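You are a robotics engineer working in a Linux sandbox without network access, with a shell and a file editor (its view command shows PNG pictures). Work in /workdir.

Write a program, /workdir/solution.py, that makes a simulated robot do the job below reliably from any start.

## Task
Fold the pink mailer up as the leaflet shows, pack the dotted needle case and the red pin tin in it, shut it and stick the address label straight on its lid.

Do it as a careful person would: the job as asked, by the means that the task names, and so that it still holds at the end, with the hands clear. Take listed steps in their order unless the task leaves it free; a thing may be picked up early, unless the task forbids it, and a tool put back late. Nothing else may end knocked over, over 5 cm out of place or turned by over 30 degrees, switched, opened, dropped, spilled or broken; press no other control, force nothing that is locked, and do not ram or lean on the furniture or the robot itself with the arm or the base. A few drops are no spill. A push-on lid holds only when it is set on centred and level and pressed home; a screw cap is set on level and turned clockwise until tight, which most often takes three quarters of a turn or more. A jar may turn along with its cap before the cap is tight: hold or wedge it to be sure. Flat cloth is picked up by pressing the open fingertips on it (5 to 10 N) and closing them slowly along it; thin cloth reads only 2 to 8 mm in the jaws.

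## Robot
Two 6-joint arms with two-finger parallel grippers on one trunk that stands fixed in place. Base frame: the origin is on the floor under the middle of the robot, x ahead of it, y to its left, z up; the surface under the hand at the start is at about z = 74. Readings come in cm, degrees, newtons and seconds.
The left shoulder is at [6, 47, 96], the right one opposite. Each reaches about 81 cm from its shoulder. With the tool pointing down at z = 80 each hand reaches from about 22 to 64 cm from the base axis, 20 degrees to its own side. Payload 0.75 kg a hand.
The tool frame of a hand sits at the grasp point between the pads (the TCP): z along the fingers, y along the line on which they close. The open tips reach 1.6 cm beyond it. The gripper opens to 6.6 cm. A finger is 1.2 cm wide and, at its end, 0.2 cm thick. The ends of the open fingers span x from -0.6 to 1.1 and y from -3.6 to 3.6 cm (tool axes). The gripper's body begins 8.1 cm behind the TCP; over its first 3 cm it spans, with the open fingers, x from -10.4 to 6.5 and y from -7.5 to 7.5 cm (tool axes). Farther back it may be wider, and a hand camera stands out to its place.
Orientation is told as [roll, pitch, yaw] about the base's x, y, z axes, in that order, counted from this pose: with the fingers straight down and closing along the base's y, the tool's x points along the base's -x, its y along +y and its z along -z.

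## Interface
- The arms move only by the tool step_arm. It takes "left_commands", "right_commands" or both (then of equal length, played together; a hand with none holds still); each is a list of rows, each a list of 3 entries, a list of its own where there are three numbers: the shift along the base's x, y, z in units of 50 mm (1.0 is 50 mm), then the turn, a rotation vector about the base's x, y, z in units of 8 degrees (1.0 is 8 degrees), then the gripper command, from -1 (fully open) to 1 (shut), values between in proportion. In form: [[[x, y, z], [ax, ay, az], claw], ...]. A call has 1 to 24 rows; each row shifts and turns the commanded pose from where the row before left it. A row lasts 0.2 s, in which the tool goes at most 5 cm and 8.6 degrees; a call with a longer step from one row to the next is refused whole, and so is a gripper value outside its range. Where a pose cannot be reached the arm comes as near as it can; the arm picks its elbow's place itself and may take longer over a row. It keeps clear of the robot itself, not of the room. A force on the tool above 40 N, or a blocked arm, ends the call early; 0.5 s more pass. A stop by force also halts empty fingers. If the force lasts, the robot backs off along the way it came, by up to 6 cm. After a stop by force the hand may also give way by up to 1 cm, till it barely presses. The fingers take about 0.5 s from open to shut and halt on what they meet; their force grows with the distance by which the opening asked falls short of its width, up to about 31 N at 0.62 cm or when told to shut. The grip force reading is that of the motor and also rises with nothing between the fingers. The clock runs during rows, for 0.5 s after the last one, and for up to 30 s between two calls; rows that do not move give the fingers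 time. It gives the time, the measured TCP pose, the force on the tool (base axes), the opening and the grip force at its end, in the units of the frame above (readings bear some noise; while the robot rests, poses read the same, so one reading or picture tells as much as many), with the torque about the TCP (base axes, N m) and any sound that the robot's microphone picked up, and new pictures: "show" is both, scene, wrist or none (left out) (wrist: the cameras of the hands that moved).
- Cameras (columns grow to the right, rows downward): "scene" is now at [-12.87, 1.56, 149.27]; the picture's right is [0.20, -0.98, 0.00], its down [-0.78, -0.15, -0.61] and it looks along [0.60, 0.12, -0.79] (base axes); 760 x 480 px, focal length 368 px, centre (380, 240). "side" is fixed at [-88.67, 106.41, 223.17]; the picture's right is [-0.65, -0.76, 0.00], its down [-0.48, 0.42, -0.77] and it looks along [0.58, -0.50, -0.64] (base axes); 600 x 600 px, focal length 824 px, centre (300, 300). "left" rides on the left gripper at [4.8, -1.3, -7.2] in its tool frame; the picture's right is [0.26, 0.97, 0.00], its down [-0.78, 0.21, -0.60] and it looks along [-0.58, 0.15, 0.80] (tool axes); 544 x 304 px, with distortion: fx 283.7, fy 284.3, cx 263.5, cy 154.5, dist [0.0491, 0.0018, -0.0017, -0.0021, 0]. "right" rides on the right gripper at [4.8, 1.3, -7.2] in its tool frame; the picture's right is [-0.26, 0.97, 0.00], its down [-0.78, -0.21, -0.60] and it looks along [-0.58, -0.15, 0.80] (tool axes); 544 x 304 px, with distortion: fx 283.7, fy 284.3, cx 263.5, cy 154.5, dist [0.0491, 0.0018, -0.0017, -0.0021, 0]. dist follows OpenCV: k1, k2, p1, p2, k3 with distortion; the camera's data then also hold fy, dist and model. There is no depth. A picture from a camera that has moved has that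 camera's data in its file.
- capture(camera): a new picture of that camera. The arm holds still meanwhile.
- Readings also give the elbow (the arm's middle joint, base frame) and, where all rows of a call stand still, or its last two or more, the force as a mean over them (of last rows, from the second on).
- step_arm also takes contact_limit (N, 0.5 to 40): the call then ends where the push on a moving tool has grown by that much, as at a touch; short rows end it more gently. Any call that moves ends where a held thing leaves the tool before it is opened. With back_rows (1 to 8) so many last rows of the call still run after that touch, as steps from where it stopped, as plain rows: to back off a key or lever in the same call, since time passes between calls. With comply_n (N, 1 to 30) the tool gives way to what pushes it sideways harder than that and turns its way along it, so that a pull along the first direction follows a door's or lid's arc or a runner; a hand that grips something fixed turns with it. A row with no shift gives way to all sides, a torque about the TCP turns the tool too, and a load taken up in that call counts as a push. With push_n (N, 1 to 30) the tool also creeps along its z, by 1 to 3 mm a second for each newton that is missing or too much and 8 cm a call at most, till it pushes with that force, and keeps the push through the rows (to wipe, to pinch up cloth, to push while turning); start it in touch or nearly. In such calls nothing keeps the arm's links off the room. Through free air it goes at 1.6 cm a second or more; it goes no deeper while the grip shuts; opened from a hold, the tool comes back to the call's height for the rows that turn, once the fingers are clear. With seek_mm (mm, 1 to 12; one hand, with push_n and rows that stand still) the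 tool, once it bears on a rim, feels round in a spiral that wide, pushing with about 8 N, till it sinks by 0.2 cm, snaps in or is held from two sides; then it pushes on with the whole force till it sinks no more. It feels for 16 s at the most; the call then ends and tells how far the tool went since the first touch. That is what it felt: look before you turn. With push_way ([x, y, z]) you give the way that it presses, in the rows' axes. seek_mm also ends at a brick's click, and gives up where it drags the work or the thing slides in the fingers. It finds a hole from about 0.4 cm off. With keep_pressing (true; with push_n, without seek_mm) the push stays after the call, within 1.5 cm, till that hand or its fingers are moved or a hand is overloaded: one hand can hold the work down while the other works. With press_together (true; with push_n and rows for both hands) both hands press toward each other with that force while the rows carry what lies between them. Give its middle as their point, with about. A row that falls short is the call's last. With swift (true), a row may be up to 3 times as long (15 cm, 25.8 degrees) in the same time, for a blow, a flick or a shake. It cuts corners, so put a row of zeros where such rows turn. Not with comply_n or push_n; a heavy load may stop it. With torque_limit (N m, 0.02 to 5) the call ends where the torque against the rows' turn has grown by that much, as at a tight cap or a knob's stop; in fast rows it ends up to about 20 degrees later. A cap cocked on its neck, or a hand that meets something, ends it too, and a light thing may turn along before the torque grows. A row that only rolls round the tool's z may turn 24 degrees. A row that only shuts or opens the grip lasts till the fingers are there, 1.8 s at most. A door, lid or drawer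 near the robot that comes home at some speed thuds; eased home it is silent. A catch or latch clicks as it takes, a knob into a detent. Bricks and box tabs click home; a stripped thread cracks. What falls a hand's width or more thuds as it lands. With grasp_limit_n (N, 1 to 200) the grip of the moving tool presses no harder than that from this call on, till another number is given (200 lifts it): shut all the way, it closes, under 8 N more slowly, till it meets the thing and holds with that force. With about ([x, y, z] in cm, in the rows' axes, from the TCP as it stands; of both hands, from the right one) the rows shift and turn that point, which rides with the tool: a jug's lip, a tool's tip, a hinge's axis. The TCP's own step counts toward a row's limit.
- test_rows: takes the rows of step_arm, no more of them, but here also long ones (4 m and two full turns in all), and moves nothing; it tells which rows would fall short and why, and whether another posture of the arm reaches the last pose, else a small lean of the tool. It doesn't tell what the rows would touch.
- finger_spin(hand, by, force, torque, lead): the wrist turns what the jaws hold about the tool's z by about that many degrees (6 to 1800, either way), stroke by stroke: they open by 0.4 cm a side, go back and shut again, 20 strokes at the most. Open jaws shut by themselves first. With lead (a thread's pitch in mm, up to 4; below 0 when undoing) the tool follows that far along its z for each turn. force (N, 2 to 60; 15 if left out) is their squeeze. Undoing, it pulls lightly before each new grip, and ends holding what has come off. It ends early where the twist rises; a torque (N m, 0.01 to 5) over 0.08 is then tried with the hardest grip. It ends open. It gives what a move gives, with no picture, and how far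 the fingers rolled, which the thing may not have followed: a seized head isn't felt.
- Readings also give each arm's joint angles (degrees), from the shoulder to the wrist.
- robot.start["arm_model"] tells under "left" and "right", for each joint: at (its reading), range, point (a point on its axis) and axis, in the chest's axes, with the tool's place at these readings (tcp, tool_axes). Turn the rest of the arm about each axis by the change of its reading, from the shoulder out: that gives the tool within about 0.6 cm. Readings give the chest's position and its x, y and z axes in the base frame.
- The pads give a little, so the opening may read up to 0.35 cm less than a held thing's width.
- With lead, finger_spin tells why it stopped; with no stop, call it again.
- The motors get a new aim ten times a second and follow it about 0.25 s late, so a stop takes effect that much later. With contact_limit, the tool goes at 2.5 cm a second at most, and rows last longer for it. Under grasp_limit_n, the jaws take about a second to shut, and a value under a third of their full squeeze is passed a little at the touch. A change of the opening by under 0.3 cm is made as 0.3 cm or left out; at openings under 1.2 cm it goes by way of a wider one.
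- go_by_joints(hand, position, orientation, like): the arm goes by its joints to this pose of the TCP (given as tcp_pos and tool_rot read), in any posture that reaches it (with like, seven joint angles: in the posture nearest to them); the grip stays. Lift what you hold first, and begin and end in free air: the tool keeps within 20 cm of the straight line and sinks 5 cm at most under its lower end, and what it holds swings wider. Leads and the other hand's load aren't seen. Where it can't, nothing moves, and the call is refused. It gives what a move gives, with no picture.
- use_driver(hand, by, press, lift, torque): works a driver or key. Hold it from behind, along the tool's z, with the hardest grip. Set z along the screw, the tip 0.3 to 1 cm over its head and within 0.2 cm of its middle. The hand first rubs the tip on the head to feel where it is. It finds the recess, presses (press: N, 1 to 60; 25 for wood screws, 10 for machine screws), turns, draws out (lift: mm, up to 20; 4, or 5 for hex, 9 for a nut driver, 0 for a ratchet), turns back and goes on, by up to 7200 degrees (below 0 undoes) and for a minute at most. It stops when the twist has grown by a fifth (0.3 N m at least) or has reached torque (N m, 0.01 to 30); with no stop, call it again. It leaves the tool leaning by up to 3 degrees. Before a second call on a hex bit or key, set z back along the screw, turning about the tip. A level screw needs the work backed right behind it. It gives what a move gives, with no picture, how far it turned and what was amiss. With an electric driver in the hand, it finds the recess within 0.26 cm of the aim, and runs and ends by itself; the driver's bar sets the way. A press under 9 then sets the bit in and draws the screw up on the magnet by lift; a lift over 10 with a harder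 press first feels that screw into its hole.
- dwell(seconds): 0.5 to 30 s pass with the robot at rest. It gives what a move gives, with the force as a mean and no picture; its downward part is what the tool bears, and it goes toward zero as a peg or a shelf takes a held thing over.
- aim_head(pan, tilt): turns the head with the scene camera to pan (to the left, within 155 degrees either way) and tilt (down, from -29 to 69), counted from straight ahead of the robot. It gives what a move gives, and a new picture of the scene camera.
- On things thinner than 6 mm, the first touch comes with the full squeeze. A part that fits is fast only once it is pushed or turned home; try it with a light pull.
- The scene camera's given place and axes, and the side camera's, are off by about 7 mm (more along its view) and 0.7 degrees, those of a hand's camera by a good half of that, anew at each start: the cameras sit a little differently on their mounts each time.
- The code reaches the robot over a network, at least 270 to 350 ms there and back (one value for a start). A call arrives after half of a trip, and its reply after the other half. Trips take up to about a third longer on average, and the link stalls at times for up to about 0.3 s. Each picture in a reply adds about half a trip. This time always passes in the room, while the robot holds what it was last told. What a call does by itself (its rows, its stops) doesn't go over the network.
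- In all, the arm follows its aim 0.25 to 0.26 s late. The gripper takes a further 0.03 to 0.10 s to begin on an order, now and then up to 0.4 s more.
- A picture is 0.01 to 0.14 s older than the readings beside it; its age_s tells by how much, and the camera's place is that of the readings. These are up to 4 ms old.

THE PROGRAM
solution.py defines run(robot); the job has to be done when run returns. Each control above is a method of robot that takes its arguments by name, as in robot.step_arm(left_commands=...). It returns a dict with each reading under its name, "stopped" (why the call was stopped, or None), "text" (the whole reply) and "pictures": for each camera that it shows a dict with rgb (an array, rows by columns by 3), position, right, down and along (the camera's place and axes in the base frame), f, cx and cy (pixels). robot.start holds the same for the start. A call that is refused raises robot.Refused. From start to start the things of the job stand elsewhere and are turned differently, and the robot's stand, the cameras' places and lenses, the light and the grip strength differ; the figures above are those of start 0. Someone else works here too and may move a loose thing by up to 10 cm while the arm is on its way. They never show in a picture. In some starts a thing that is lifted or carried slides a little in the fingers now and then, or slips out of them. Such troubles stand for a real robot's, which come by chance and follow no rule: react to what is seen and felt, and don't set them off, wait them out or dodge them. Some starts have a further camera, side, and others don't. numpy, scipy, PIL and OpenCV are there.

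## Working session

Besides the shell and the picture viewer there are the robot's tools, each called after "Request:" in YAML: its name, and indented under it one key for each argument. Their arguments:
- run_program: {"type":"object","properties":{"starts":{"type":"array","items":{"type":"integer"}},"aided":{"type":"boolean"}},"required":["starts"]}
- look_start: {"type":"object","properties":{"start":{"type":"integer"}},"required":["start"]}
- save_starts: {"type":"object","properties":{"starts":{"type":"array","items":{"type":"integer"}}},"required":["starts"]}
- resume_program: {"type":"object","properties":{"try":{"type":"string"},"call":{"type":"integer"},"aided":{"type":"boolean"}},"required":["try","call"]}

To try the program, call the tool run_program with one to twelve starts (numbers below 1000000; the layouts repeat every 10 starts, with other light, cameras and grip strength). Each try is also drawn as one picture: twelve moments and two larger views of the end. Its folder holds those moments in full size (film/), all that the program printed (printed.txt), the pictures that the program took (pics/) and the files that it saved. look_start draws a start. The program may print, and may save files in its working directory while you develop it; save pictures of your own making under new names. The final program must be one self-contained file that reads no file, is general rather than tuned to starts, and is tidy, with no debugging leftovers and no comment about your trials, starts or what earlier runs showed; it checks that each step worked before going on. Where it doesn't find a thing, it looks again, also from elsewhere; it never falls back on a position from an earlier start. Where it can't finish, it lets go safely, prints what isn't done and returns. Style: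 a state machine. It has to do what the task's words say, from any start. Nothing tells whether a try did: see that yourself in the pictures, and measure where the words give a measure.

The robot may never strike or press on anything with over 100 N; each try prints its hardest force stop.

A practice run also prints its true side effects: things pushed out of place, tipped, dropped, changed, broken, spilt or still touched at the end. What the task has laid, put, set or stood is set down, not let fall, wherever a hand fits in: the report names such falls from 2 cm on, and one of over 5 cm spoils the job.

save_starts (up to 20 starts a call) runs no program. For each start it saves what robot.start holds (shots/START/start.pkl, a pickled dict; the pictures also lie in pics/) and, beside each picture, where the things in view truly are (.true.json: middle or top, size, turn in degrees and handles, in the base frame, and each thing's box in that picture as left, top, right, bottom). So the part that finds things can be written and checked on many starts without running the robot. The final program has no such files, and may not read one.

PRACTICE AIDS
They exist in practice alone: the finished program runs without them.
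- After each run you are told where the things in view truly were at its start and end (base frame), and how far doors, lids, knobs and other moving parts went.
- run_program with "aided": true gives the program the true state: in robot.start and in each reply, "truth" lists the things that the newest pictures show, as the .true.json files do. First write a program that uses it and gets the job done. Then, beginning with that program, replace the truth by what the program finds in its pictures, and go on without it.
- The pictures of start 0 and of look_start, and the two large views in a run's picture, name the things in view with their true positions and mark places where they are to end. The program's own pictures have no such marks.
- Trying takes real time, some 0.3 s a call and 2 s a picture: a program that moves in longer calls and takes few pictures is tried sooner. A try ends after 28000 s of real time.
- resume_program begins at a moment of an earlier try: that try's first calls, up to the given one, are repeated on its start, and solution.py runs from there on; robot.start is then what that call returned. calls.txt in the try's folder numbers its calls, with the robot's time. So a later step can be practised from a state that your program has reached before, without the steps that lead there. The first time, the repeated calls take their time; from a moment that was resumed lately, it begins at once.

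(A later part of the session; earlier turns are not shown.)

```bash
cd /workdir/dev; cat geo.py arm.py room.py
```

```text
import copy
import re

import cv2
import numpy as np
from scipy import ndimage
from scipy.optimize import least_squares

HANDS = ("left", "right")
X, Y, Z = np.eye(3)
DOWN = np.diag([-1.0, 1.0, -1.0])       # tool axes at roll = pitch = yaw = 0
TIP = np.array([0.3, 0.0, 1.6])         # middle of the fingertips in the tool frame, cm
GAPE = 6.6                              # widest opening of the jaws, cm
OPEN, SHUT = -1.0, 1.0


# ---------------------------------------------------------------- geometry

def vec(*parts):
    return np.array(parts, float)


def unit(v):
    return np.asarray(v, float) / np.linalg.norm(v)


def turn(rotvec):
    """Rotation matrix of a rotation vector in degrees."""
    return cv2.Rodrigues(np.radians(np.asarray(rotvec, float)))[0]


def rotvec(R):
    """Rotation vector, in degrees, of a rotation matrix."""
    w = vec(R[2, 1] - R[1, 2], R[0, 2] - R[2, 0], R[1, 0] - R[0, 1]) / 2
    s, c = np.linalg.norm(w), (np.trace(R) - 1) / 2
    if s < 1e-6:
        return np.degrees(w if c > 0 else cv2.Rodrigues(R)[0].ravel())
    return np.degrees(w / s * np.arctan2(s, c))


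def from_rpy(rpy):
    return turn(Z * rpy[2]) @ turn(Y * rpy[1]) @ turn(X * rpy[0]) @ DOWN


def to_rpy(R):
    M = R @ DOWN.T
    return np.degrees([np.arctan2(M[2, 1], M[2, 2]), -np.arcsin(M[2, 0]), np.arctan2(M[1, 0], M[0, 0])])


def aim(z, x):
    """Tool axes with the fingers along z and the hand camera on the side of x."""
    z = unit(z)
    x = unit(x - z * (x @ z))
    return np.column_stack([x, np.cross(z, x), z])


def orthonormal(M):
    U, _, Vt = np.linalg.svd(np.asarray(M, float))
    return U @ Vt


def wrap(angle):
    return (angle + 180) % 360 - 180


def sin(angle):
    return np.sin(np.radians(angle))


def cos(angle):
    return np.cos(np.radians(angle))


def jaws(width):
    """Gripper command for an opening in cm."""
    return float(np.clip(1 - 2 * width / GAPE, -1, 1))


# -------------------------------------------------------------------- arms

JOINTS = [0, 1, 3, 4, 5, 6]                             # the joints that move
PLAY = vec(0.14, 0.78, 0.43, 0.2, 0.2, 0.16)            # lag by friction, degrees
STIFFNESS = vec(1.2, 4.6, 4.0, 0.8, 1.5, 0.2)           # N m per degree


class Stopped(Exception):
    """The robot broke off a move."""


class Arm:
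    """One arm: its kinematics, its last reading and what it has been told.

    Poses are those of the point between the fingertips. The joints truly
    stand at their readings plus `offset`, which the hand camera measures.
    """

    def __init__(self, name, start):
        model, chest = start["arm_model"][name], vec(*start["chest position"])
        self.name = name
        self.side = 1 if name == "left" else -1
        self.zero = np.array(model["at"])[JOINTS]
        self.limits = np.array(model["range"])[JOINTS]
        self.points = np.array(model["point"])[JOINTS] + chest
        self.axes = np.array([unit(a) for a in np.array(model["axis"])[JOINTS]])
        self.home_R = orthonormal(np.array(model["tool_axes"]).T)
        self.home_tip = model["tcp"] + chest + self.home_R @ TIP
        self.offset = np.zeros(6)
        self.read(start)
        self.grip = jaws(self.width)
        self.goal, self.told, self.lead = self.q.copy(), self.q.copy(), np.zeros(6)
        self.push, self.trust = np.zeros(3), 0.0

    def forward(self, q):
        """Fingertip place, tool axes and Jacobian (per degree) at these angles."""
        R, t, points, axes = np.eye(3), np.zeros(3), [], []
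        for point, axis, angle in zip(self.points, self.axes, q - self.zero):
            points.append(R @ point + t)
            axes.append(R @ axis)
            Q = turn(axis * angle)
            t, R = t + R @ (point - Q @ point), R @ Q
        tip, axes = R @ self.home_tip + t, np.array(axes)
        return tip, R @ self.home_R, np.vstack([np.radians(np.cross(axes, tip - points).T), axes.T])

    def inverse(self, tip, R, q):
        """Angles near q for a pose, or for the nearest that can be reached, and by how much they miss it."""
        best, damping, (low, high) = None, 1e-4, self.limits.T
        for _ in range(40):
            at, axes, J = self.forward(q)
            miss = np.r_[tip - at, rotvec(R @ axes.T)]
            if best is None or miss @ miss < best[1] @ best[1] - 1e-5:
                best, damping = (q, miss, J), max(damping / 4, 1e-4)
            else:
                (q, miss, J), damping = best, damping * 10
            if np.abs(miss).max() < 5e-3 or damping > 1:
                break
            pull = J.T @ miss
            J = J * ~((q <= low) & (pull < 0) | (q >= high) & (pull > 0))
            step = np.linalg.solve(J.T @ J + damping * np.eye(6), J.T @ miss)
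            q = np.clip(q + step * min(1, 15 / max(np.abs(step).max(), 1e-9)), low, high)
        return best[0], np.abs(best[1]).max()

    def read(self, reply):
        R = from_rpy(reply[self.name + "_tool_rot"])
        tip = reply[self.name + "_tcp_pos"] + R @ TIP
        self.q = self.inverse(tip, R, np.array(reply[self.name + "_joint angles"])[JOINTS])[0]
        self.force = vec(*reply[self.name + "_force"])
        self.width = reply[self.name + "_gripper_width"]

    def pose(self, q=None):
        return self.forward((self.q if q is None else q) + self.offset)[:2]

    @property
    def tip(self):
        return self.pose()[0]

    @property
    def aimed(self):
        return self.pose(self.goal)

    def solve(self, tip, R, near):
        q, miss = self.inverse(tip, R, near + self.offset)
        return q - self.offset, miss

    def posture(self, tip, R):
        """Angles for a pose with the elbow up and the wrist least twisted, and their miss."""
        waist = self.side * np.degrees(np.arctan2(self.points[0][1] - tip[1], tip[0] - self.points[0][0]))
        guess = (waist, 35, 80, 0, 70) if R[2, 2] < -0.6 or R[0, 2] < 0.7 else (waist + 20, 20, 130, -100, 55)
        found = [self.solve(tip, R, vec(*guess, roll)) for roll in (-110, 0, 110)]
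        return min(found, key=lambda option: option[1] + 1e-4 * np.abs(option[0][3:]).sum() + 0.04 * (option[0][4] < 0))

    def swing_to(self, tip, R):
        """Waypoints on a straight line to a pose, the wrist turning the way that its joints allow."""
        start, q = self.aimed[0], self.posture(tip, R)[0]
        parts = int(np.ceil(np.abs(q - self.goal).max() / 30 + 1e-6))
        return [Way(start + (tip - start) * k / parts, self.pose(self.goal + (q - self.goal) * k / parts)[1])
                for k in range(1, parts + 1)]

    def tcp(self, q):
        tip, R, _ = self.forward(q)
        return tip - R @ TIP, R

    def bracing(self, q, push):
        """Joint offsets with which the tool exerts this force."""
        return np.degrees(self.forward(q)[2][:3].T @ push) / 100 / STIFFNESS

    def stiffness(self):
        """The force, per cm, with which the joints resist a shift of the fingertips."""
        J = self.forward(self.q)[2][:3]
        return np.linalg.inv(np.degrees(J / STIFFNESS) @ J.T / 100)


class Way:
    """A waypoint; what is left out stays. `push`, a force to exert there, ends when the hand moves on."""

    def __init__(self, tip=None, R=None, grip=None, push=None, rows=1):
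        self.tip, self.R, self.grip, self.push, self.rows = tip, R, grip, push, rows


class Body:
    """Plays waypoints on both arms, leading each joint by its friction lag."""

    def __init__(self, robot):
        self.robot = robot
        self.left, self.right = self.arms = [Arm(name, robot.start) for name in HANDS]
        self.reply, self.clicks = robot.start, 0

    def other(self, arm):
        return self.right if arm is self.left else self.left

    def note(self, reply):
        self.reply = reply
        self.clicks += bool(re.search(r"heard:.*click", reply["text"]))
        for arm in self.arms:
            arm.read(reply)
        return reply

    @staticmethod
    def spread(paths, step, swing):
        """Cuts lists of waypoints into rows that run together."""
        rows = {arm: [] for arm in paths}
        last = {arm: (*arm.aimed, arm.grip, arm.push) for arm in paths}
        longest = max(len(ways) for ways in paths.values())
        for ways in zip(*(ways + [Way()] * (longest - len(ways)) for ways in paths.values())):
            legs, count = {}, 1
            for arm, way in zip(paths, ways):
                tip, R, grip, push = last[arm]
                last[arm] = (tip if way.tip is None else way.tip, R if way.R is None else way.R,
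                             grip if way.grip is None else way.grip,
                             push * (way.tip is None) if way.push is None else way.push)
                push = push * (way.tip is None or way.push is not None)
                legs[arm] = tip, last[arm][0] - tip, R, rotvec(last[arm][1] @ R.T), push
                count = max(count, way.rows, np.linalg.norm(legs[arm][1]) / step, np.linalg.norm(legs[arm][3]) / swing)
            count = int(np.ceil(count - 0.01))
            for arm, (tip, shift, R, twist, push) in legs.items():
                rows[arm] += [(tip + shift * k, turn(twist * k) @ R, last[arm][2], push + (last[arm][3] - push) * k)
                              for k in np.arange(1, count + 1) / count]
        return rows

    def move(self, paths, step=3.0, swing=6.0, free=True, leading=20, holding=False, show=None, **options):
        """Runs {arm: [Way, ...]}.

        Unless a hand is `holding` something, the move goes on when card slides off the fingers.
        """
        plans = {}
        for arm, rows in self.spread(paths, step, swing).items():
            goal, lead, plans[arm] = arm.goal, arm.lead, []
            braced = goal + arm.bracing(goal, arm.push)
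            for tip, R, grip, push in rows:
                goal, before = arm.solve(tip, R, goal)[0], braced
                braced = goal + arm.bracing(goal, push)
                lead = np.clip(lead + leading * (braced - before), -PLAY, PLAY)
                plans[arm].append((braced + lead, grip, goal, lead, push))
        idle = {arm: (arm.told, arm.grip, arm.goal, arm.lead, arm.push) for arm in self.arms if arm not in plans}
        slips = 0
        while any(plans.values()):
            plans = self.limit_steps(plans)
            pictures = {"show": show} if show and all(len(plan) <= 24 for plan in plans.values()) else {}
            done = self.send({arm: plan[:24] for arm, plan in plans.items()}, {**options, **pictures})
            plans, stop = {arm: plan[done:] for arm, plan in plans.items()}, self.reply["stopped"]
            if stop and ("held thing" not in stop or holding or slips > 5):
                raise Stopped(stop)
            if stop:
                # The stop has taken the preload off both hands, so the idle one gets it back first.
                slips += 1
                plans = {arm: [(arm.told, arm.grip, arm.goal, arm.lead, arm.push)] * 2 + plan
                         for arm, plan in plans.items() if arm not in idle}
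                rows = max(map(len, plans.values()))
                plans.update({arm: [entry] * rows for arm, entry in idle.items() if "push_n" not in options})
        for arm in paths if free else ():
            if not arm.push.any():
                arm.told = arm.told + (1 - arm.trust) * (arm.q - arm.goal)
                arm.trust = 0.6

    @staticmethod
    def limit_steps(plans):
        """Splits rows that the leads have made longer than a row may be."""
        split = {arm: [] for arm in plans}
        for entries in zip(*plans.values()):
            before = {arm: split[arm][-1][0] if split[arm] else arm.told for arm in plans}
            parts = 1
            for arm, entry in zip(plans, entries):
                (p0, R0), (p1, R1) = arm.tcp(before[arm]), arm.tcp(entry[0])
                parts = max(parts, np.linalg.norm(p1 - p0) / 4.7, np.linalg.norm(rotvec(R1 @ R0.T)) / 8.2)
            parts = int(np.ceil(parts))
            for arm, (told, *rest) in zip(plans, entries):
                split[arm] += [(before[arm] + (told - before[arm]) * k / parts, *rest) for k in range(1, parts + 1)]
        return split

    def send(self, plans, options):
        """Plays up to 24 rows; gives how many of them were finished."""
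        commands = {}
        for arm, plan in plans.items():
            poses = [arm.tcp(q) for q in [arm.told] + [entry[0] for entry in plan]]
            commands[arm.name + "_commands"] = [
                [((p1 - p0) / 5).tolist(), (rotvec(R1 @ R0.T) / 8).tolist(), float(entry[1])]
                for (p0, R0), (p1, R1), entry in zip(poses, poses[1:], plan)]
        reply = self.note(self.robot.step_arm(**commands, **options))
        row = int(re.search(r"in row (\d+)|$", reply["stopped"]).group(1) or 1) if reply["stopped"] else 25
        for arm, plan in plans.items():
            arm.told, arm.grip, arm.goal, arm.lead, arm.push = plan[min(row, len(plan)) - 1]
            arm.trust *= "push_n" not in options
        for arm in self.arms:
            if reply["stopped"] or arm.name + " hand out of reach" in reply["text"]:
                arm.goal, arm.told, arm.lead, arm.push, arm.trust = arm.q.copy(), arm.q.copy(), np.zeros(6), np.zeros(3), 0.0
        return row - 1

    def grip(self, arm, grip, limit=None):
        """Works the jaws alone and waits for them."""
        options = {} if limit is None else {"grasp_limit_n": limit}
        arm.grip = grip
        self.note(self.robot.step_arm(**{arm.name + "_commands": [[[0, 0, 0], [0, 0, 0], grip]]}, **options))

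    def go(self, arm, *ways, **options):
        self.move({arm: list(ways)}, **options)

    def insist(self, arm, *ways):
        """Runs a way out of contact, taking it up again from its second point if the robot breaks it off."""
        try:
            self.go(arm, *ways)
        except Stopped:
            self.go(arm, *ways[1:])

# --------------------------------------------------------------- clearance

def hull(tip, R, width=GAPE):
    """Points on a hand that stands at this pose."""
    points = [(x, side * (width / 2 + 0.2 * back), back) for side in (-1, 1) for back in range(0, 10, 2)
              for x in (-0.6 - 0.35 * back, 0.6 + 0.15 * back)]
    points += [(x, y, back) for x in (-3, 2.3) for y in np.linspace(-7.5, 7.5, 9) for back in (9.7, 12)]
    points += [(x, y, back) for y in (-2.3, 0, 2.3) for x, back in (
        (4, 8.3), (6.2, 8.3), (6.2, 10.3), (-6, 13), (-8.7, 11.5), (-10.6, 12.3), (-9.7, 14.5), (-6, 15.5))]
    points += [(x, y, back) for x in (-3, 3) for y in (-3, 3) for back in range(14, 27, 3)]
    return tip + (np.array(points) * (1, 1, -1)) @ R.T


def gap(points, others):
    return float(np.sqrt(((points[:, None] - others) ** 2).sum(-1).min()))


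def ease(arm, tip, R):
    """Degrees by which a pose keeps the joints off their ends and the wrist off straight."""
    q, miss = arm.posture(tip, R)
    return float(min(np.abs(q[:, None] - arm.limits).min(), abs(q[4])) - 20 * miss)


def clearance(points, blocks):
    """Least distance of these points from boxes given as (low corner, high corner)."""
    return min(float(np.linalg.norm(np.maximum(np.maximum(low - points, points - high), 0), axis=1).min())
               for low, high in blocks)
```

```bash
cd /workdir/dev; cat model.py sight.py base.py
```

```text
# ------------------------------------------------------------------ mailer
# Card coordinates, cm: u along the base's long side, v towards the lid.

SKIN = 0.14                             # half the card's thickness
HALF_U, HALF_V = 8.3, 5.15              # the base, from its middle to the creases
WALL, EAR_U, EAR, LID, TUCK = 5.46, 7.95, 4.72, 9.88, 4.82
RIM_U, INNER_U, FLAP_U, WING_U, WING = 13.85, 14.52, 19.69, 7.25, 4.49


def blank_panels():
    """name: (parent, a point of the crease, the way out from it, outline)."""
    def whole(half):
        return half + [(-u, v) for u, v in half[::-1]]

    def strip(u0, v0, u1, v1):
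        return [(u0, -v0), (u1, -v1), (u1, v1), (u0, v0)]

    panels = {
        "base": (None, (0, 0), (0, 1), whole([(8.3, -5.15), (8.3, 5.15)])),
        "front": ("base", (0, -5.15), (0, -1), whole([(7.95, -5.15), (7.95, -10.6), (1.15, -10.6), (0.6, -9.65)])),
        "back": ("base", (0, 5.15), (0, 1), whole([(7.95, 5.15), (7.95, 10.62)])),
        "lid": ("back", (0, 10.62), (0, 1), whole([(7.25, 10.62), (7.25, 20.5)])),
        "tuck": ("lid", (0, 20.5), (0, 1), whole([(6.72, 20.5), (6.7, 23.58), (6.03, 24.75), (4.9, 25.32)])),
    }
    ear = [(7.95, 5.42), (12.67, 5.42), (12.68, 8.8), (10.17, 10.27), (7.95, 10.4)]
    wing = [(7.25, 10.75), (9.03, 11.47), (10.52, 13.04), (11.73, 15.0), (11.74, 18.27), (7.25, 19.85)]
    for s in (1, -1):
        for kind, parent, u, outline in (
                ("outer", "base", HALF_U, strip(HALF_U, 5.3, RIM_U, 5.3)),
                ("rim", ("outer", s), RIM_U, strip(RIM_U, 4.9, INNER_U, 4.87)),
                ("inner", ("rim", s), INNER_U, strip(INNER_U, 4.87, FLAP_U, 4.58)),
                ("front ear", "front", EAR_U, [(u, -v) for u, v in ear]),
                ("back ear", "back", EAR_U, ear),
                ("wing", "lid", WING_U, wing)):
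            panels[kind, s] = (parent, (s * u, 0), (s, 0), [(s * a, b) for a, b in outline])
    return panels


PANELS = blank_panels()
NAMES = list(PANELS)
CREASES = NAMES[1:]


def inside_outline(outline, point):
    return cv2.pointPolygonTest(np.float32(outline), (float(point[0]), float(point[1])), False) > 0


def edge_samples():
    """Points along all panel edges: panel, place, outward normal, and if it is a cut."""
    rows = []
    for k, name in enumerate(NAMES):
        outline = np.array(PANELS[name][3], float)
        kin = [p[3] for other, p in PANELS.items() if name == p[0] or other == PANELS[name][0]]
        for a, b in zip(outline, np.roll(outline, -1, axis=0)):
            length = np.linalg.norm(b - a)
            normal = vec(b[1] - a[1], a[0] - b[0]) / length
            normal *= -1 if inside_outline(outline, (a + b) / 2 + 0.05 * normal) else 1
            for along in np.linspace(0.3, length - 0.3, int(length / 0.45)) if length > 1 else ():
                point = a + (b - a) * along / length
                rows.append((k, *point, 0, *normal, 0, not any(inside_outline(o, point + 0.05 * normal) for o in kin)))
    rows = np.array(rows, float)
    return rows[:, 0].astype(int), rows[:, 1:4], rows[:, 4:7], rows[:, 7] > 0


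def panel_chart():
    """Which panel lies at each point of the flat blank, 20 cells to the cm."""
    chart = np.full((760, 840), -1, np.int16)
    for k, name in enumerate(NAMES):
        cv2.fillPoly(chart, [np.round((np.array(PANELS[name][3]) + (21, 12)) * 20).astype(np.int32)], k)
    return chart


EDGE_PANEL, EDGE_POINT, EDGE_NORMAL, EDGE_CUT = edge_samples()
CHART = panel_chart()
RIMS = {name: np.concatenate([np.linspace((*a, 0), (*b, 0), 5) for a, b in zip(outline, outline[1:] + outline[:1])])
        for name, (_, _, _, outline) in PANELS.items()}


class Mailer:
    """The mailer in one shape: place and yaw of its base, and its crease angles."""

    def __init__(self, place, yaw, angles):
        self.place, self.yaw, self.angle = np.array(place, float), float(yaw), dict(zip(CREASES, angles))
        self.R = turn(Z * yaw)
        self.u, self.v = self.R[:, 0], self.R[:, 1]
        self.frames, self.hinges, self.chains = {"base": (self.R, self.place)}, {}, {"base": []}
        for name in CREASES:
            parent, point, out, _ = PANELS[name]
            (R, t), point, axis = self.frames[parent], vec(*point, 0), np.cross(vec(*out, 0), Z)
            Q = turn(axis * self.angle[name])
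            self.frames[name] = R @ Q, t + R @ (point - Q @ point)
            self.hinges[name] = R @ point + t, R @ axis
            self.chains[name] = self.chains[parent] + [name]

    def bent(self, angles):
        return Mailer(self.place, self.yaw, [angles.get(name, self.angle[name]) for name in CREASES])

    def at(self, u, v, z=0.0, panel="base"):
        """Where a point given in card coordinates is."""
        R, t = self.frames[panel]
        return R @ vec(u, v, z) + t

    def way(self, u, v, z):
        """A direction given in the base's axes."""
        return self.R @ vec(u, v, z)

    def local(self, point):
        return (point - self.place) @ self.R

    def edges(self):
        """Edge samples in the room: place, outward normal, normal of the face."""
        R = np.array([self.frames[name][0] for name in NAMES])[EDGE_PANEL]
        t = np.array([self.frames[name][1] for name in NAMES])[EDGE_PANEL]
        return np.einsum("nij,nj->ni", R, EDGE_POINT) + t, np.einsum("nij,nj->ni", R, EDGE_NORMAL), R[:, :, 2]

    def cast(self, origin, rays):
        """How far along each ray the first panel lies (inf for none), and which it is."""
        depth, panel = np.full(rays.shape[:-1], np.inf), np.full(rays.shape[:-1], -1)
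        for k, name in enumerate(NAMES):
            R, t = self.frames[name]
            start, way = (origin - t) @ R, rays @ R
            far = (np.copysign(SKIN, start[2]) - start[2]) / np.where(np.abs(way[..., 2]) < 1e-6, 1e-6, way[..., 2])
            column = np.clip((start[0] + far * way[..., 0] + 21) * 20 + 0.5, 0, 839).astype(int)
            row = np.clip((start[1] + far * way[..., 1] + 12) * 20 + 0.5, 0, 759).astype(int)
            hit = (CHART[row, column] == k) & (far > 0) & (far < depth)
            depth[hit], panel[hit] = far[hit], k
        return depth, panel

# ------------------------------------------------------------------- sight

# What the open fingers cover in the left hand's picture; the right is its mirror image.
FINGER_MASK = ([(-20, 50), (186, 52), (186, 112), (82, 310), (-20, 310)],
               [(334, 142), (352, 96), (550, 190), (550, 310), (366, 310)])

# Parts of the state that the pictures correct.
JOINT = {"left": np.arange(0, 6), "right": np.arange(12, 18)}
MOUNT = {"left": np.arange(6, 12), "right": np.arange(18, 24), "scene": np.arange(24, 30)}
SHAKE = {"left": np.arange(30, 36), "right": np.arange(36, 42), "scene": np.arange(42, 48)}
POSE, ANGLES = np.arange(48, 52), 52 + np.arange(len(CREASES))
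CREASE = dict(zip(CREASES, ANGLES))
FITS = 0.72                             # share of the mailer's edges that a picture must confirm


def pinkness(rgb):
    """High on pink card; about zero on grey, white, wood and strong red."""
    r, g, b = cv2.GaussianBlur(np.float32(rgb), (0, 0), 0.9).transpose(2, 0, 1)
    return np.clip(r - g - 1.5 * np.clip(g - b - 0.06 * r, 0, None) - 4 * np.clip(0.52 * r - g, 0, None), 0, None)


def lookup(image, pixels):
    flat = np.float32(pixels).reshape(-1, 2)
    return ndimage.map_coordinates(image, flat.T[::-1], order=1, mode="nearest").reshape(pixels.shape[:-1])


class View:
    """A picture, with the camera's pose as read and as corrected."""

    def __init__(self, name, picture, arm=None):
        self.name, self.arm, self.rgb = name, arm, np.asarray(picture["rgb"])
        self.focal = vec(picture["f"], picture.get("fy", picture["f"]))
        self.middle = vec(picture["cx"], picture["cy"])
        self.dist = np.array(picture.get("dist", np.zeros(5)), float)
        self.size = vec(*self.rgb.shape[1::-1])
        self.place = vec(*picture["position"])
        self.R = orthonormal([picture["right"], picture["down"], picture["along"]]).T
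        self.q = None if arm is None else arm.q.copy()
        tip, R = (np.zeros(3), np.eye(3)) if arm is None else arm.forward(self.q)[:2]
        self.mount = (self.place - tip) @ R, R.T @ self.R
        self.clear = np.zeros(self.rgb.shape[:2], np.float32)
        self.clear[3:-3, 3:-3] = 1
        for outline in FINGER_MASK if arm else ():
            mirrored = [(x if arm.side > 0 else 530 - x, y) for x, y in outline]
            cv2.fillPoly(self.clear, [np.int32([(-50 if x < 0 else 600 if x > 530 else x, y) for x, y in mirrored])], 0)
        pink = pinkness(self.rgb)
        strong = pink[pink > 24]
        self.pink = np.clip(pink / (np.median(strong) if strong.size > 500 else 50), 0, 1.3)
        self.cell = 4 if arm else 2
        self.card = cv2.resize((2 * np.clip(2 * self.pink - 0.4, 0, 1) - 1) * self.clear,
                               tuple(np.int32(self.size // self.cell)), interpolation=cv2.INTER_AREA)

    def correct(self, state):
        """Puts the camera where the state says that it truly was."""
        if self.arm is None:
            self.tip, self.tool = np.zeros(3), np.eye(3)
        else:
            self.tip, self.tool, self.jacobian = self.arm.forward(self.q + state[JOINT[self.name]])
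        error = state[MOUNT[self.name]] + state[SHAKE[self.name]]
        self.place = self.tip + self.tool @ (self.mount[0] + error[:3])
        self.R = self.tool @ turn(error[3:]) @ self.mount[1]

    def within(self, origin, axes):
        """The same picture with places counted in another frame."""
        twin = copy.copy(self)
        twin.place, twin.R = (self.place - origin) @ axes, axes.T @ self.R
        return twin

    def project(self, points):
        seen = (points - self.place) @ self.R
        x, y = np.moveaxis(seen[..., :2] / np.maximum(seen[..., 2:], 1e-2), -1, 0)
        k1, k2, p1, p2, _ = self.dist
        r2 = np.minimum(x * x + y * y, 4)
        k = 1 + r2 * (k1 + r2 * k2)
        return np.stack([x * k + 2 * p1 * x * y + p2 * (r2 + 2 * x * x),
                         y * k + 2 * p2 * x * y + p1 * (r2 + 2 * y * y)], -1) * self.focal + self.middle

    def rays(self, pixels):
        plain = (np.asarray(pixels, float) - self.middle) / self.focal
        plain = cv2.undistortPoints(plain.reshape(-1, 1, 2), np.eye(3), self.dist).reshape(plain.shape)
        rays = np.concatenate([plain, np.ones_like(plain[..., :1])], -1) @ self.R.T
        return rays / np.linalg.norm(rays, axis=-1, keepdims=True)

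    def on_plane(self, pixels, height):
        rays = self.rays(pixels)
        return self.place + rays * (height - self.place[2]) / np.minimum(rays[..., 2:], -1e-3)

    def outline(self, box, panels=None):
        """The mailer's edges that should show: samples, places, pixels and normals in the picture."""
        points, out, face = box.edges()
        index = np.arange(len(points)) if panels is None else np.flatnonzero(np.isin(EDGE_PANEL, panels))
        points, out, face = points[index], out[index], face[index]
        sight = points - self.place
        sight /= np.linalg.norm(sight, axis=1, keepdims=True)
        facing = (face * sight).sum(1)
        points = points - SKIN * np.sign(facing)[:, None] * face + 0.1 * ~EDGE_CUT[index, None] * out
        pixels = self.project(points)
        along = self.project(points + 0.05 * np.cross(face, out)) - pixels
        normals = along[:, ::-1] * (1, -1) / (np.linalg.norm(along, axis=1, keepdims=True) + 1e-9)
        normals *= np.sign(((self.project(points + 0.05 * out) - pixels) * normals).sum(1))[:, None]
        good = (lookup(self.clear, pixels) > 0.9) & (np.abs(facing) > 0.2) & ((points - self.place) @ self.R[:, 2] > 4)
        if not good.any():
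            return index[good], points[good], pixels[good], normals[good]
        index, points, pixels, normals, out, sight = (a[good] for a in (index, points, pixels, normals, out, sight))
        _, panel = box.cast(self.place, self.rays(pixels + np.multiply.outer([-2.5, 3], normals)))
        band = EDGE_CUT[index] & ((out * sight).sum(1) < -0.3) & (self.arm is not None)
        good = (panel[0] == EDGE_PANEL[index]) & ((panel[1] < 0) | band)
        return index[good], points[good], pixels[good], normals[good]

    def steps(self, pixels, normals, shifts):
        """By how much the pink falls off across each edge, at these shifts along its normal."""
        at = pixels[:, None] + normals[:, None] * np.asarray(shifts, float)[:, None]
        before, after = (lookup(self.pink, at + normals[:, None] * d) for d in (-1.25, 1.25))
        return (before - after) * (before > 0.3) * (lookup(self.clear, at) > 0.9)

    def agreement(self, box, panels=None):
        """Of the edges that should show: how many do, and how many there are."""
        _, _, pixels, normals = self.outline(box, panels)
        return int((self.steps(pixels, normals, (-2, -1, 0, 1, 2)).max(1) > 0.15).sum()), len(pixels)

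    def silhouette(self, box, names=NAMES):
        image = np.zeros_like(self.card)
        for name in names:
            R, t = box.frames[name]
            points = RIMS[name] @ R.T + t
            points = points[(points - self.place) @ self.R[:, 2] > 1]
            if len(points) > 2:
                pixels = np.clip((self.project(points) + 0.5) / self.cell - 0.5, -2000, 2000)
                cv2.fillPoly(image, [np.int32(pixels * 8)], 1, shift=3)
        return image

    def match(self, box, reach):
        """The shift in pixels, up to reach, at which the mailer covers the pink best, and its score."""
        shape, pad = self.silhouette(box), int(reach / self.cell)
        ring = cv2.dilate(shape, np.ones((9, 9))) - shape
        score = cv2.matchTemplate(np.pad(self.card, pad), shape - ring, cv2.TM_CCORR) / max((shape + ring).sum(), 1)
        row, column = np.unravel_index(score.argmax(), score.shape)
        return vec(column - pad, row - pad) * self.cell, float(score.max())


class Belief:
    """Kalman filter over the arms' and cameras' errors and the mailer's pose and creases."""

    def __init__(self):
        self.state = np.zeros(ANGLES[-1] + 1)
        self.state[POSE] = 36, 0, 75, -90
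        sigma = np.full(len(self.state), 0.3)
        for hand in HANDS:
            sigma[JOINT[hand]], sigma[MOUNT[hand]] = (1, 1, 1, 2.5, 2.5, 2.5), (0.4, 0.3, 0.4, 0.4, 0.4, 0.4)
        sigma[MOUNT["scene"]], sigma[POSE] = (0.7, 0.7, 0.9, 0.6, 0.6, 0.6), (3, 3, 0.5, 5)
        self.cover = np.diag(sigma ** 2)

    def copy(self):
        return copy.deepcopy(self)

    @staticmethod
    def shape(state):
        return Mailer(state[POSE[:3]], state[POSE[3]], state[ANGLES])

    @property
    def box(self):
        return self.shape(self.state)

    def assume(self, index, value, sigma):
        self.state[index] = value
        self.cover[index, :] = self.cover[:, index] = 0
        self.cover[index, index] = np.square(sigma)

    def expect(self, angles):
        """Takes creases to stand at {name: (angle, doubt)}; an angle of None stays as it is."""
        for name, (angle, doubt) in angles.items():
            self.assume(CREASE[name], self.state[CREASE[name]] if angle is None else angle, doubt)

    def loosen(self, shift, twist):
        """The mailer may have moved by about this much."""
        self.cover[POSE, POSE] += np.square([shift, shift, 0, twist])

    def sigma(self, name):
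        return float(np.sqrt(self.cover[CREASE[name], CREASE[name]]))

    def slopes(self, view, box, index, points, normals):
        """How far each part of the state moves each edge in the picture."""
        pixels = view.project(points)
        slope = np.stack([((view.project(points + 0.01 * e) - pixels) * normals).sum(1) for e in np.eye(3)], 1) / 0.01
        H = np.zeros((len(points), len(self.state)))

        def torque(about):
            return np.radians(np.cross(points - about, slope))

        H[:, MOUNT[view.name]] = H[:, SHAKE[view.name]] = -np.hstack([slope @ view.tool, torque(view.place) @ view.tool])
        if view.arm is not None:
            H[:, JOINT[view.name]] = -np.hstack([slope, torque(view.tip)]) @ view.jacobian
        H[:, POSE] = np.column_stack([slope, torque(box.place) @ Z])
        for name, (point, axis) in box.hinges.items():
            carried = np.array([name in box.chains[other] for other in NAMES])[EDGE_PANEL[index]]
            H[:, CREASE[name]] = carried * (torque(point) @ axis)
        return H

    def misses(self, view, box, reach):
        """How far each edge lies from the nearest step in the picture, and the slopes of those that have one."""
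        index, points, pixels, normals = view.outline(box)
        shifts = np.arange(-reach, reach + 0.1, 0.5)
        steps = view.steps(pixels, normals, shifts)
        peak = (steps >= np.roll(steps, 1, 1)) & (steps > np.roll(steps, -1, 1)) & (steps > 0.13)
        peak[:, [0, -1]] = False
        found = peak.any(1)
        best = (peak * np.minimum(steps, 0.45) / (1 + (shifts / reach) ** 2)).argmax(1)[found]
        a, b, c = (steps[found][np.arange(len(best)), best + d] for d in (-1, 0, 1))
        return (shifts[best] + 0.25 * (a - c) / (a - 2 * b + c - 1e-9),
                self.slopes(view, box, index[found], points[found], normals[found]))

    def fit(self, views, state, reaches):
        """Pulls the state onto the edges in the pictures; gives it with its covariance."""
        total = prior = np.linalg.inv(self.cover)
        for reach in reaches:
            parts, box = [], self.shape(state)
            for view in views:
                view.correct(state)
                parts.append(self.misses(view, box, reach if view.arm else 0.5 * reach + 0.5))
            miss, H = (np.concatenate(part) for part in zip(*parts))
            step = np.zeros(len(state))
            for width in (reach, reach / 2, reach / 3, reach / 4):
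                weight = 1 / (1 + ((miss - H @ step) / max(width, 1)) ** 2) ** 2 / (1 + reach / 4) ** 2
                total = prior + H.T @ (weight[:, None] * H)
                step = np.linalg.solve(total, H.T @ (weight * miss) + prior @ (self.state - state))
            state = state + step
        for view in views:
            view.correct(state)
        return state, np.linalg.inv(total)

    def matched(self, views, twist, reach):
        """The likeliest state in which the mailer, turned by twist, covers the pink in the pictures."""
        state = self.state.copy()
        state[POSE[3]] += twist
        for reach in (reach, 16):
            box, H, shifts = self.shape(state), [], []
            for view in views:
                view.correct(state)
                index, points, _, _ = view.outline(box)
                if len(index) > 12:
                    H += [self.slopes(view, box, index, points, np.tile(e, (len(index), 1))).mean(0) for e in np.eye(2)]
                    shifts += list(view.match(box, reach)[0])
            if H:
                H = np.array(H)
                state += self.cover @ H.T @ np.linalg.solve(H @ self.cover @ H.T + 16 * np.eye(len(H)), shifts)
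        return state

    def sweep(self, views, box, name):
        """The angle of one crease at which its panels fit the pictures best."""
        moving = [other for other in NAMES if name in box.chains[other]]
        panels = [NAMES.index(other) for other in moving]
        spare = [view.card * (1 - view.silhouette(box, set(NAMES) - set(moving))) for view in views]

        def score(angle):
            bent, total = box.bent({name: angle}), 0.0
            for view, pink in zip(views, spare):
                _, _, pixels, normals = view.outline(bent, panels)
                total += (np.clip(view.steps(pixels, normals, (-2, 0, 2)).max(1) / 0.3, 0, 1) - 0.35).sum()
                total += 0.1 * (view.silhouette(bent, moving) * pink).sum()
            return total - min(((angle - self.state[CREASE[name]]) / max(self.sigma(name), 4)) ** 2, 9)

        rough = max(np.r_[np.arange(-42 if "ear" in name[0] else 0, 121, 6.0), box.angle[name]], key=score)
        return max(rough + np.arange(-4.0, 5, 2), key=score)

    @staticmethod
    def agreement(views, box, panels=None):
        return np.sum([view.agreement(box, panels) for view in views], axis=0)

    def settle(self, views, state):
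        """Fits the pictures from a rough state, seeking out creases that are in doubt; gives the share that agrees."""
        state = self.fit(views, state, (18, 12, 8, 5))[0]
        for name in CREASES:
            box = self.shape(state)
            agree, count = self.agreement(views, box, [NAMES.index(name)])
            if agree < 0.5 * count - 2 or (self.sigma(name) > 4 and agree < 0.7 * count + 2):
                state[CREASE[name]] = angle = self.sweep(views, box, name)
                if abs(angle - self.state[CREASE[name]]) > 2 * self.sigma(name):
                    self.assume(CREASE[name], angle, 5)
        self.state, self.cover = self.fit(views, state, (7, 5, 4, 3, 3))
        agree, count = self.agreement(views, self.box)
        return agree / max(count, 40)

    def observe(self, views, twists=(0,), reach=50):
        """Takes in pictures of the mailer, if they fit it; gives the share of its edges that agree."""
        for view in views:
            self.assume(SHAKE[view.name], 0, (0.06, 0.06, 0.06, 0.1, 0.1, 0.1) if view.arm else 0.02)
        best, share = self, 0.0
        for twist in twists:
            trial = self.copy()
            found = trial.settle(views, trial.matched(views, twist, reach))
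            if found > share:
                best, share = trial, found
            if share > 0.88:
                break
        if share > FITS:
            self.state, self.cover = best.state, best.cover
        return share

    def search(self, view, span=180):
        """Finds the mailer, in the shape that it is taken to have, anywhere in the head's picture."""
        view.correct(self.state)
        state = self.state.copy()
        for span, step in ((span, 10), (9, 3)):
            tries = []
            for yaw in state[POSE[3]] + np.arange(-span, span, step):
                box = Mailer(state[POSE[:3]], yaw, state[ANGLES])
                shift, score = view.match(box, 120)
                tries.append((score, yaw, *view.on_plane(view.project(box.place) + shift, box.place[2])[:2]))
            _, yaw, x, y = max(tries)
            state[POSE[[0, 1, 3]]] = x, y, wrap(yaw)
        self.assume(POSE[[0, 1, 3]], state[POSE[[0, 1, 3]]], (2, 2, 5))
        return self.observe([view], reach=12)

# --------------------------------------------------------------------- job

class Failed(Exception):
    """A step did not work and cannot be mended."""


def leaning(up, x):
    """Tool axes for a hand that stands along `up` from its fingertips."""
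    return aim(-np.asarray(up, float), x)


def gaze(arm, target, R, distance):
    """Where the fingertips go for the hand camera to have the target between them."""
    return target - distance * R @ vec(-0.45, 0.13 * arm.side, 0.88)


class Base(Body):
    def __init__(self, robot):
        super().__init__(robot)
        self.belief = Belief()
        self.blocks = [(vec(-30, -70, 70), vec(18, 70, 83.3))]

    @property
    def box(self):
        return self.belief.box

    def adopt(self, belief):
        self.belief = belief
        for arm in self.arms:
            arm.offset = belief.state[JOINT[arm.name]].copy()

    def report(self, *words):
        pass

    def view(self, name):
        """The newest picture of a camera, taken now if the last move gave none."""
        picture = self.reply.get("pictures", {}).get(name)
        if picture is None:
            picture = self.robot.capture(camera=name)["pictures"][name]
        view = View(name, picture, {arm.name: arm for arm in self.arms}.get(name))
        view.correct(self.belief.state)
        return view

    def rest_pose(self, arm):
        return vec(27, 38 * arm.side, 97), leaning(Z, -X)

    def travel(self, poses, grip=None, **options):
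        """Takes hands to {arm: (tip, R)} on straight lines and lets them settle."""
        paths = {arm: arm.swing_to(*pose) + [Way(rows=1)] for arm, pose in poses.items()}
        for ways in paths.values():
            ways[0].grip = grip
        self.move(paths, step=4.5, swing=8, **options)

    @property
    def level(self):
        """The height of the board."""
        return self.box.place[2] - SKIN

    def survey(self):
        self.travel({arm: self.rest_pose(arm) for arm in self.arms}, OPEN)
        self.note(self.robot.aim_head(pan=0, tilt=52))
        print("head", self.belief.search(self.view("scene")), self.belief.state[POSE])

    def calibrate(self):
        place = self.box.place
        for lean, x, out in ((vec(0, 0.5, 1), -X, 4), (vec(-0.1, 0.1, 1), Y, 13), (vec(0.1, 0.2, 1), X, 11),
                             (vec(0.35, 0.6, 1), Y, 6), (vec(-0.3, -0.1, 1), -X, 12)):
            poses = {}
            for arm in self.arms:
                mirror = vec(1, arm.side, 1)
                R = leaning(lean * mirror, x * mirror)
                tip = gaze(arm, place + (2, out * arm.side, 0), R, 14)
                poses[arm] = vec(tip[0], arm.side * max(arm.side * tip[1], 12 + arm.side * place[1]), max(tip[2], 86)), R
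            self.travel(poses, show="wrist")
            self.report("calibrate", [round(self.belief.observe([self.view(arm.name)], reach=60), 2) for arm in self.arms])
            self.adopt(self.belief)
```

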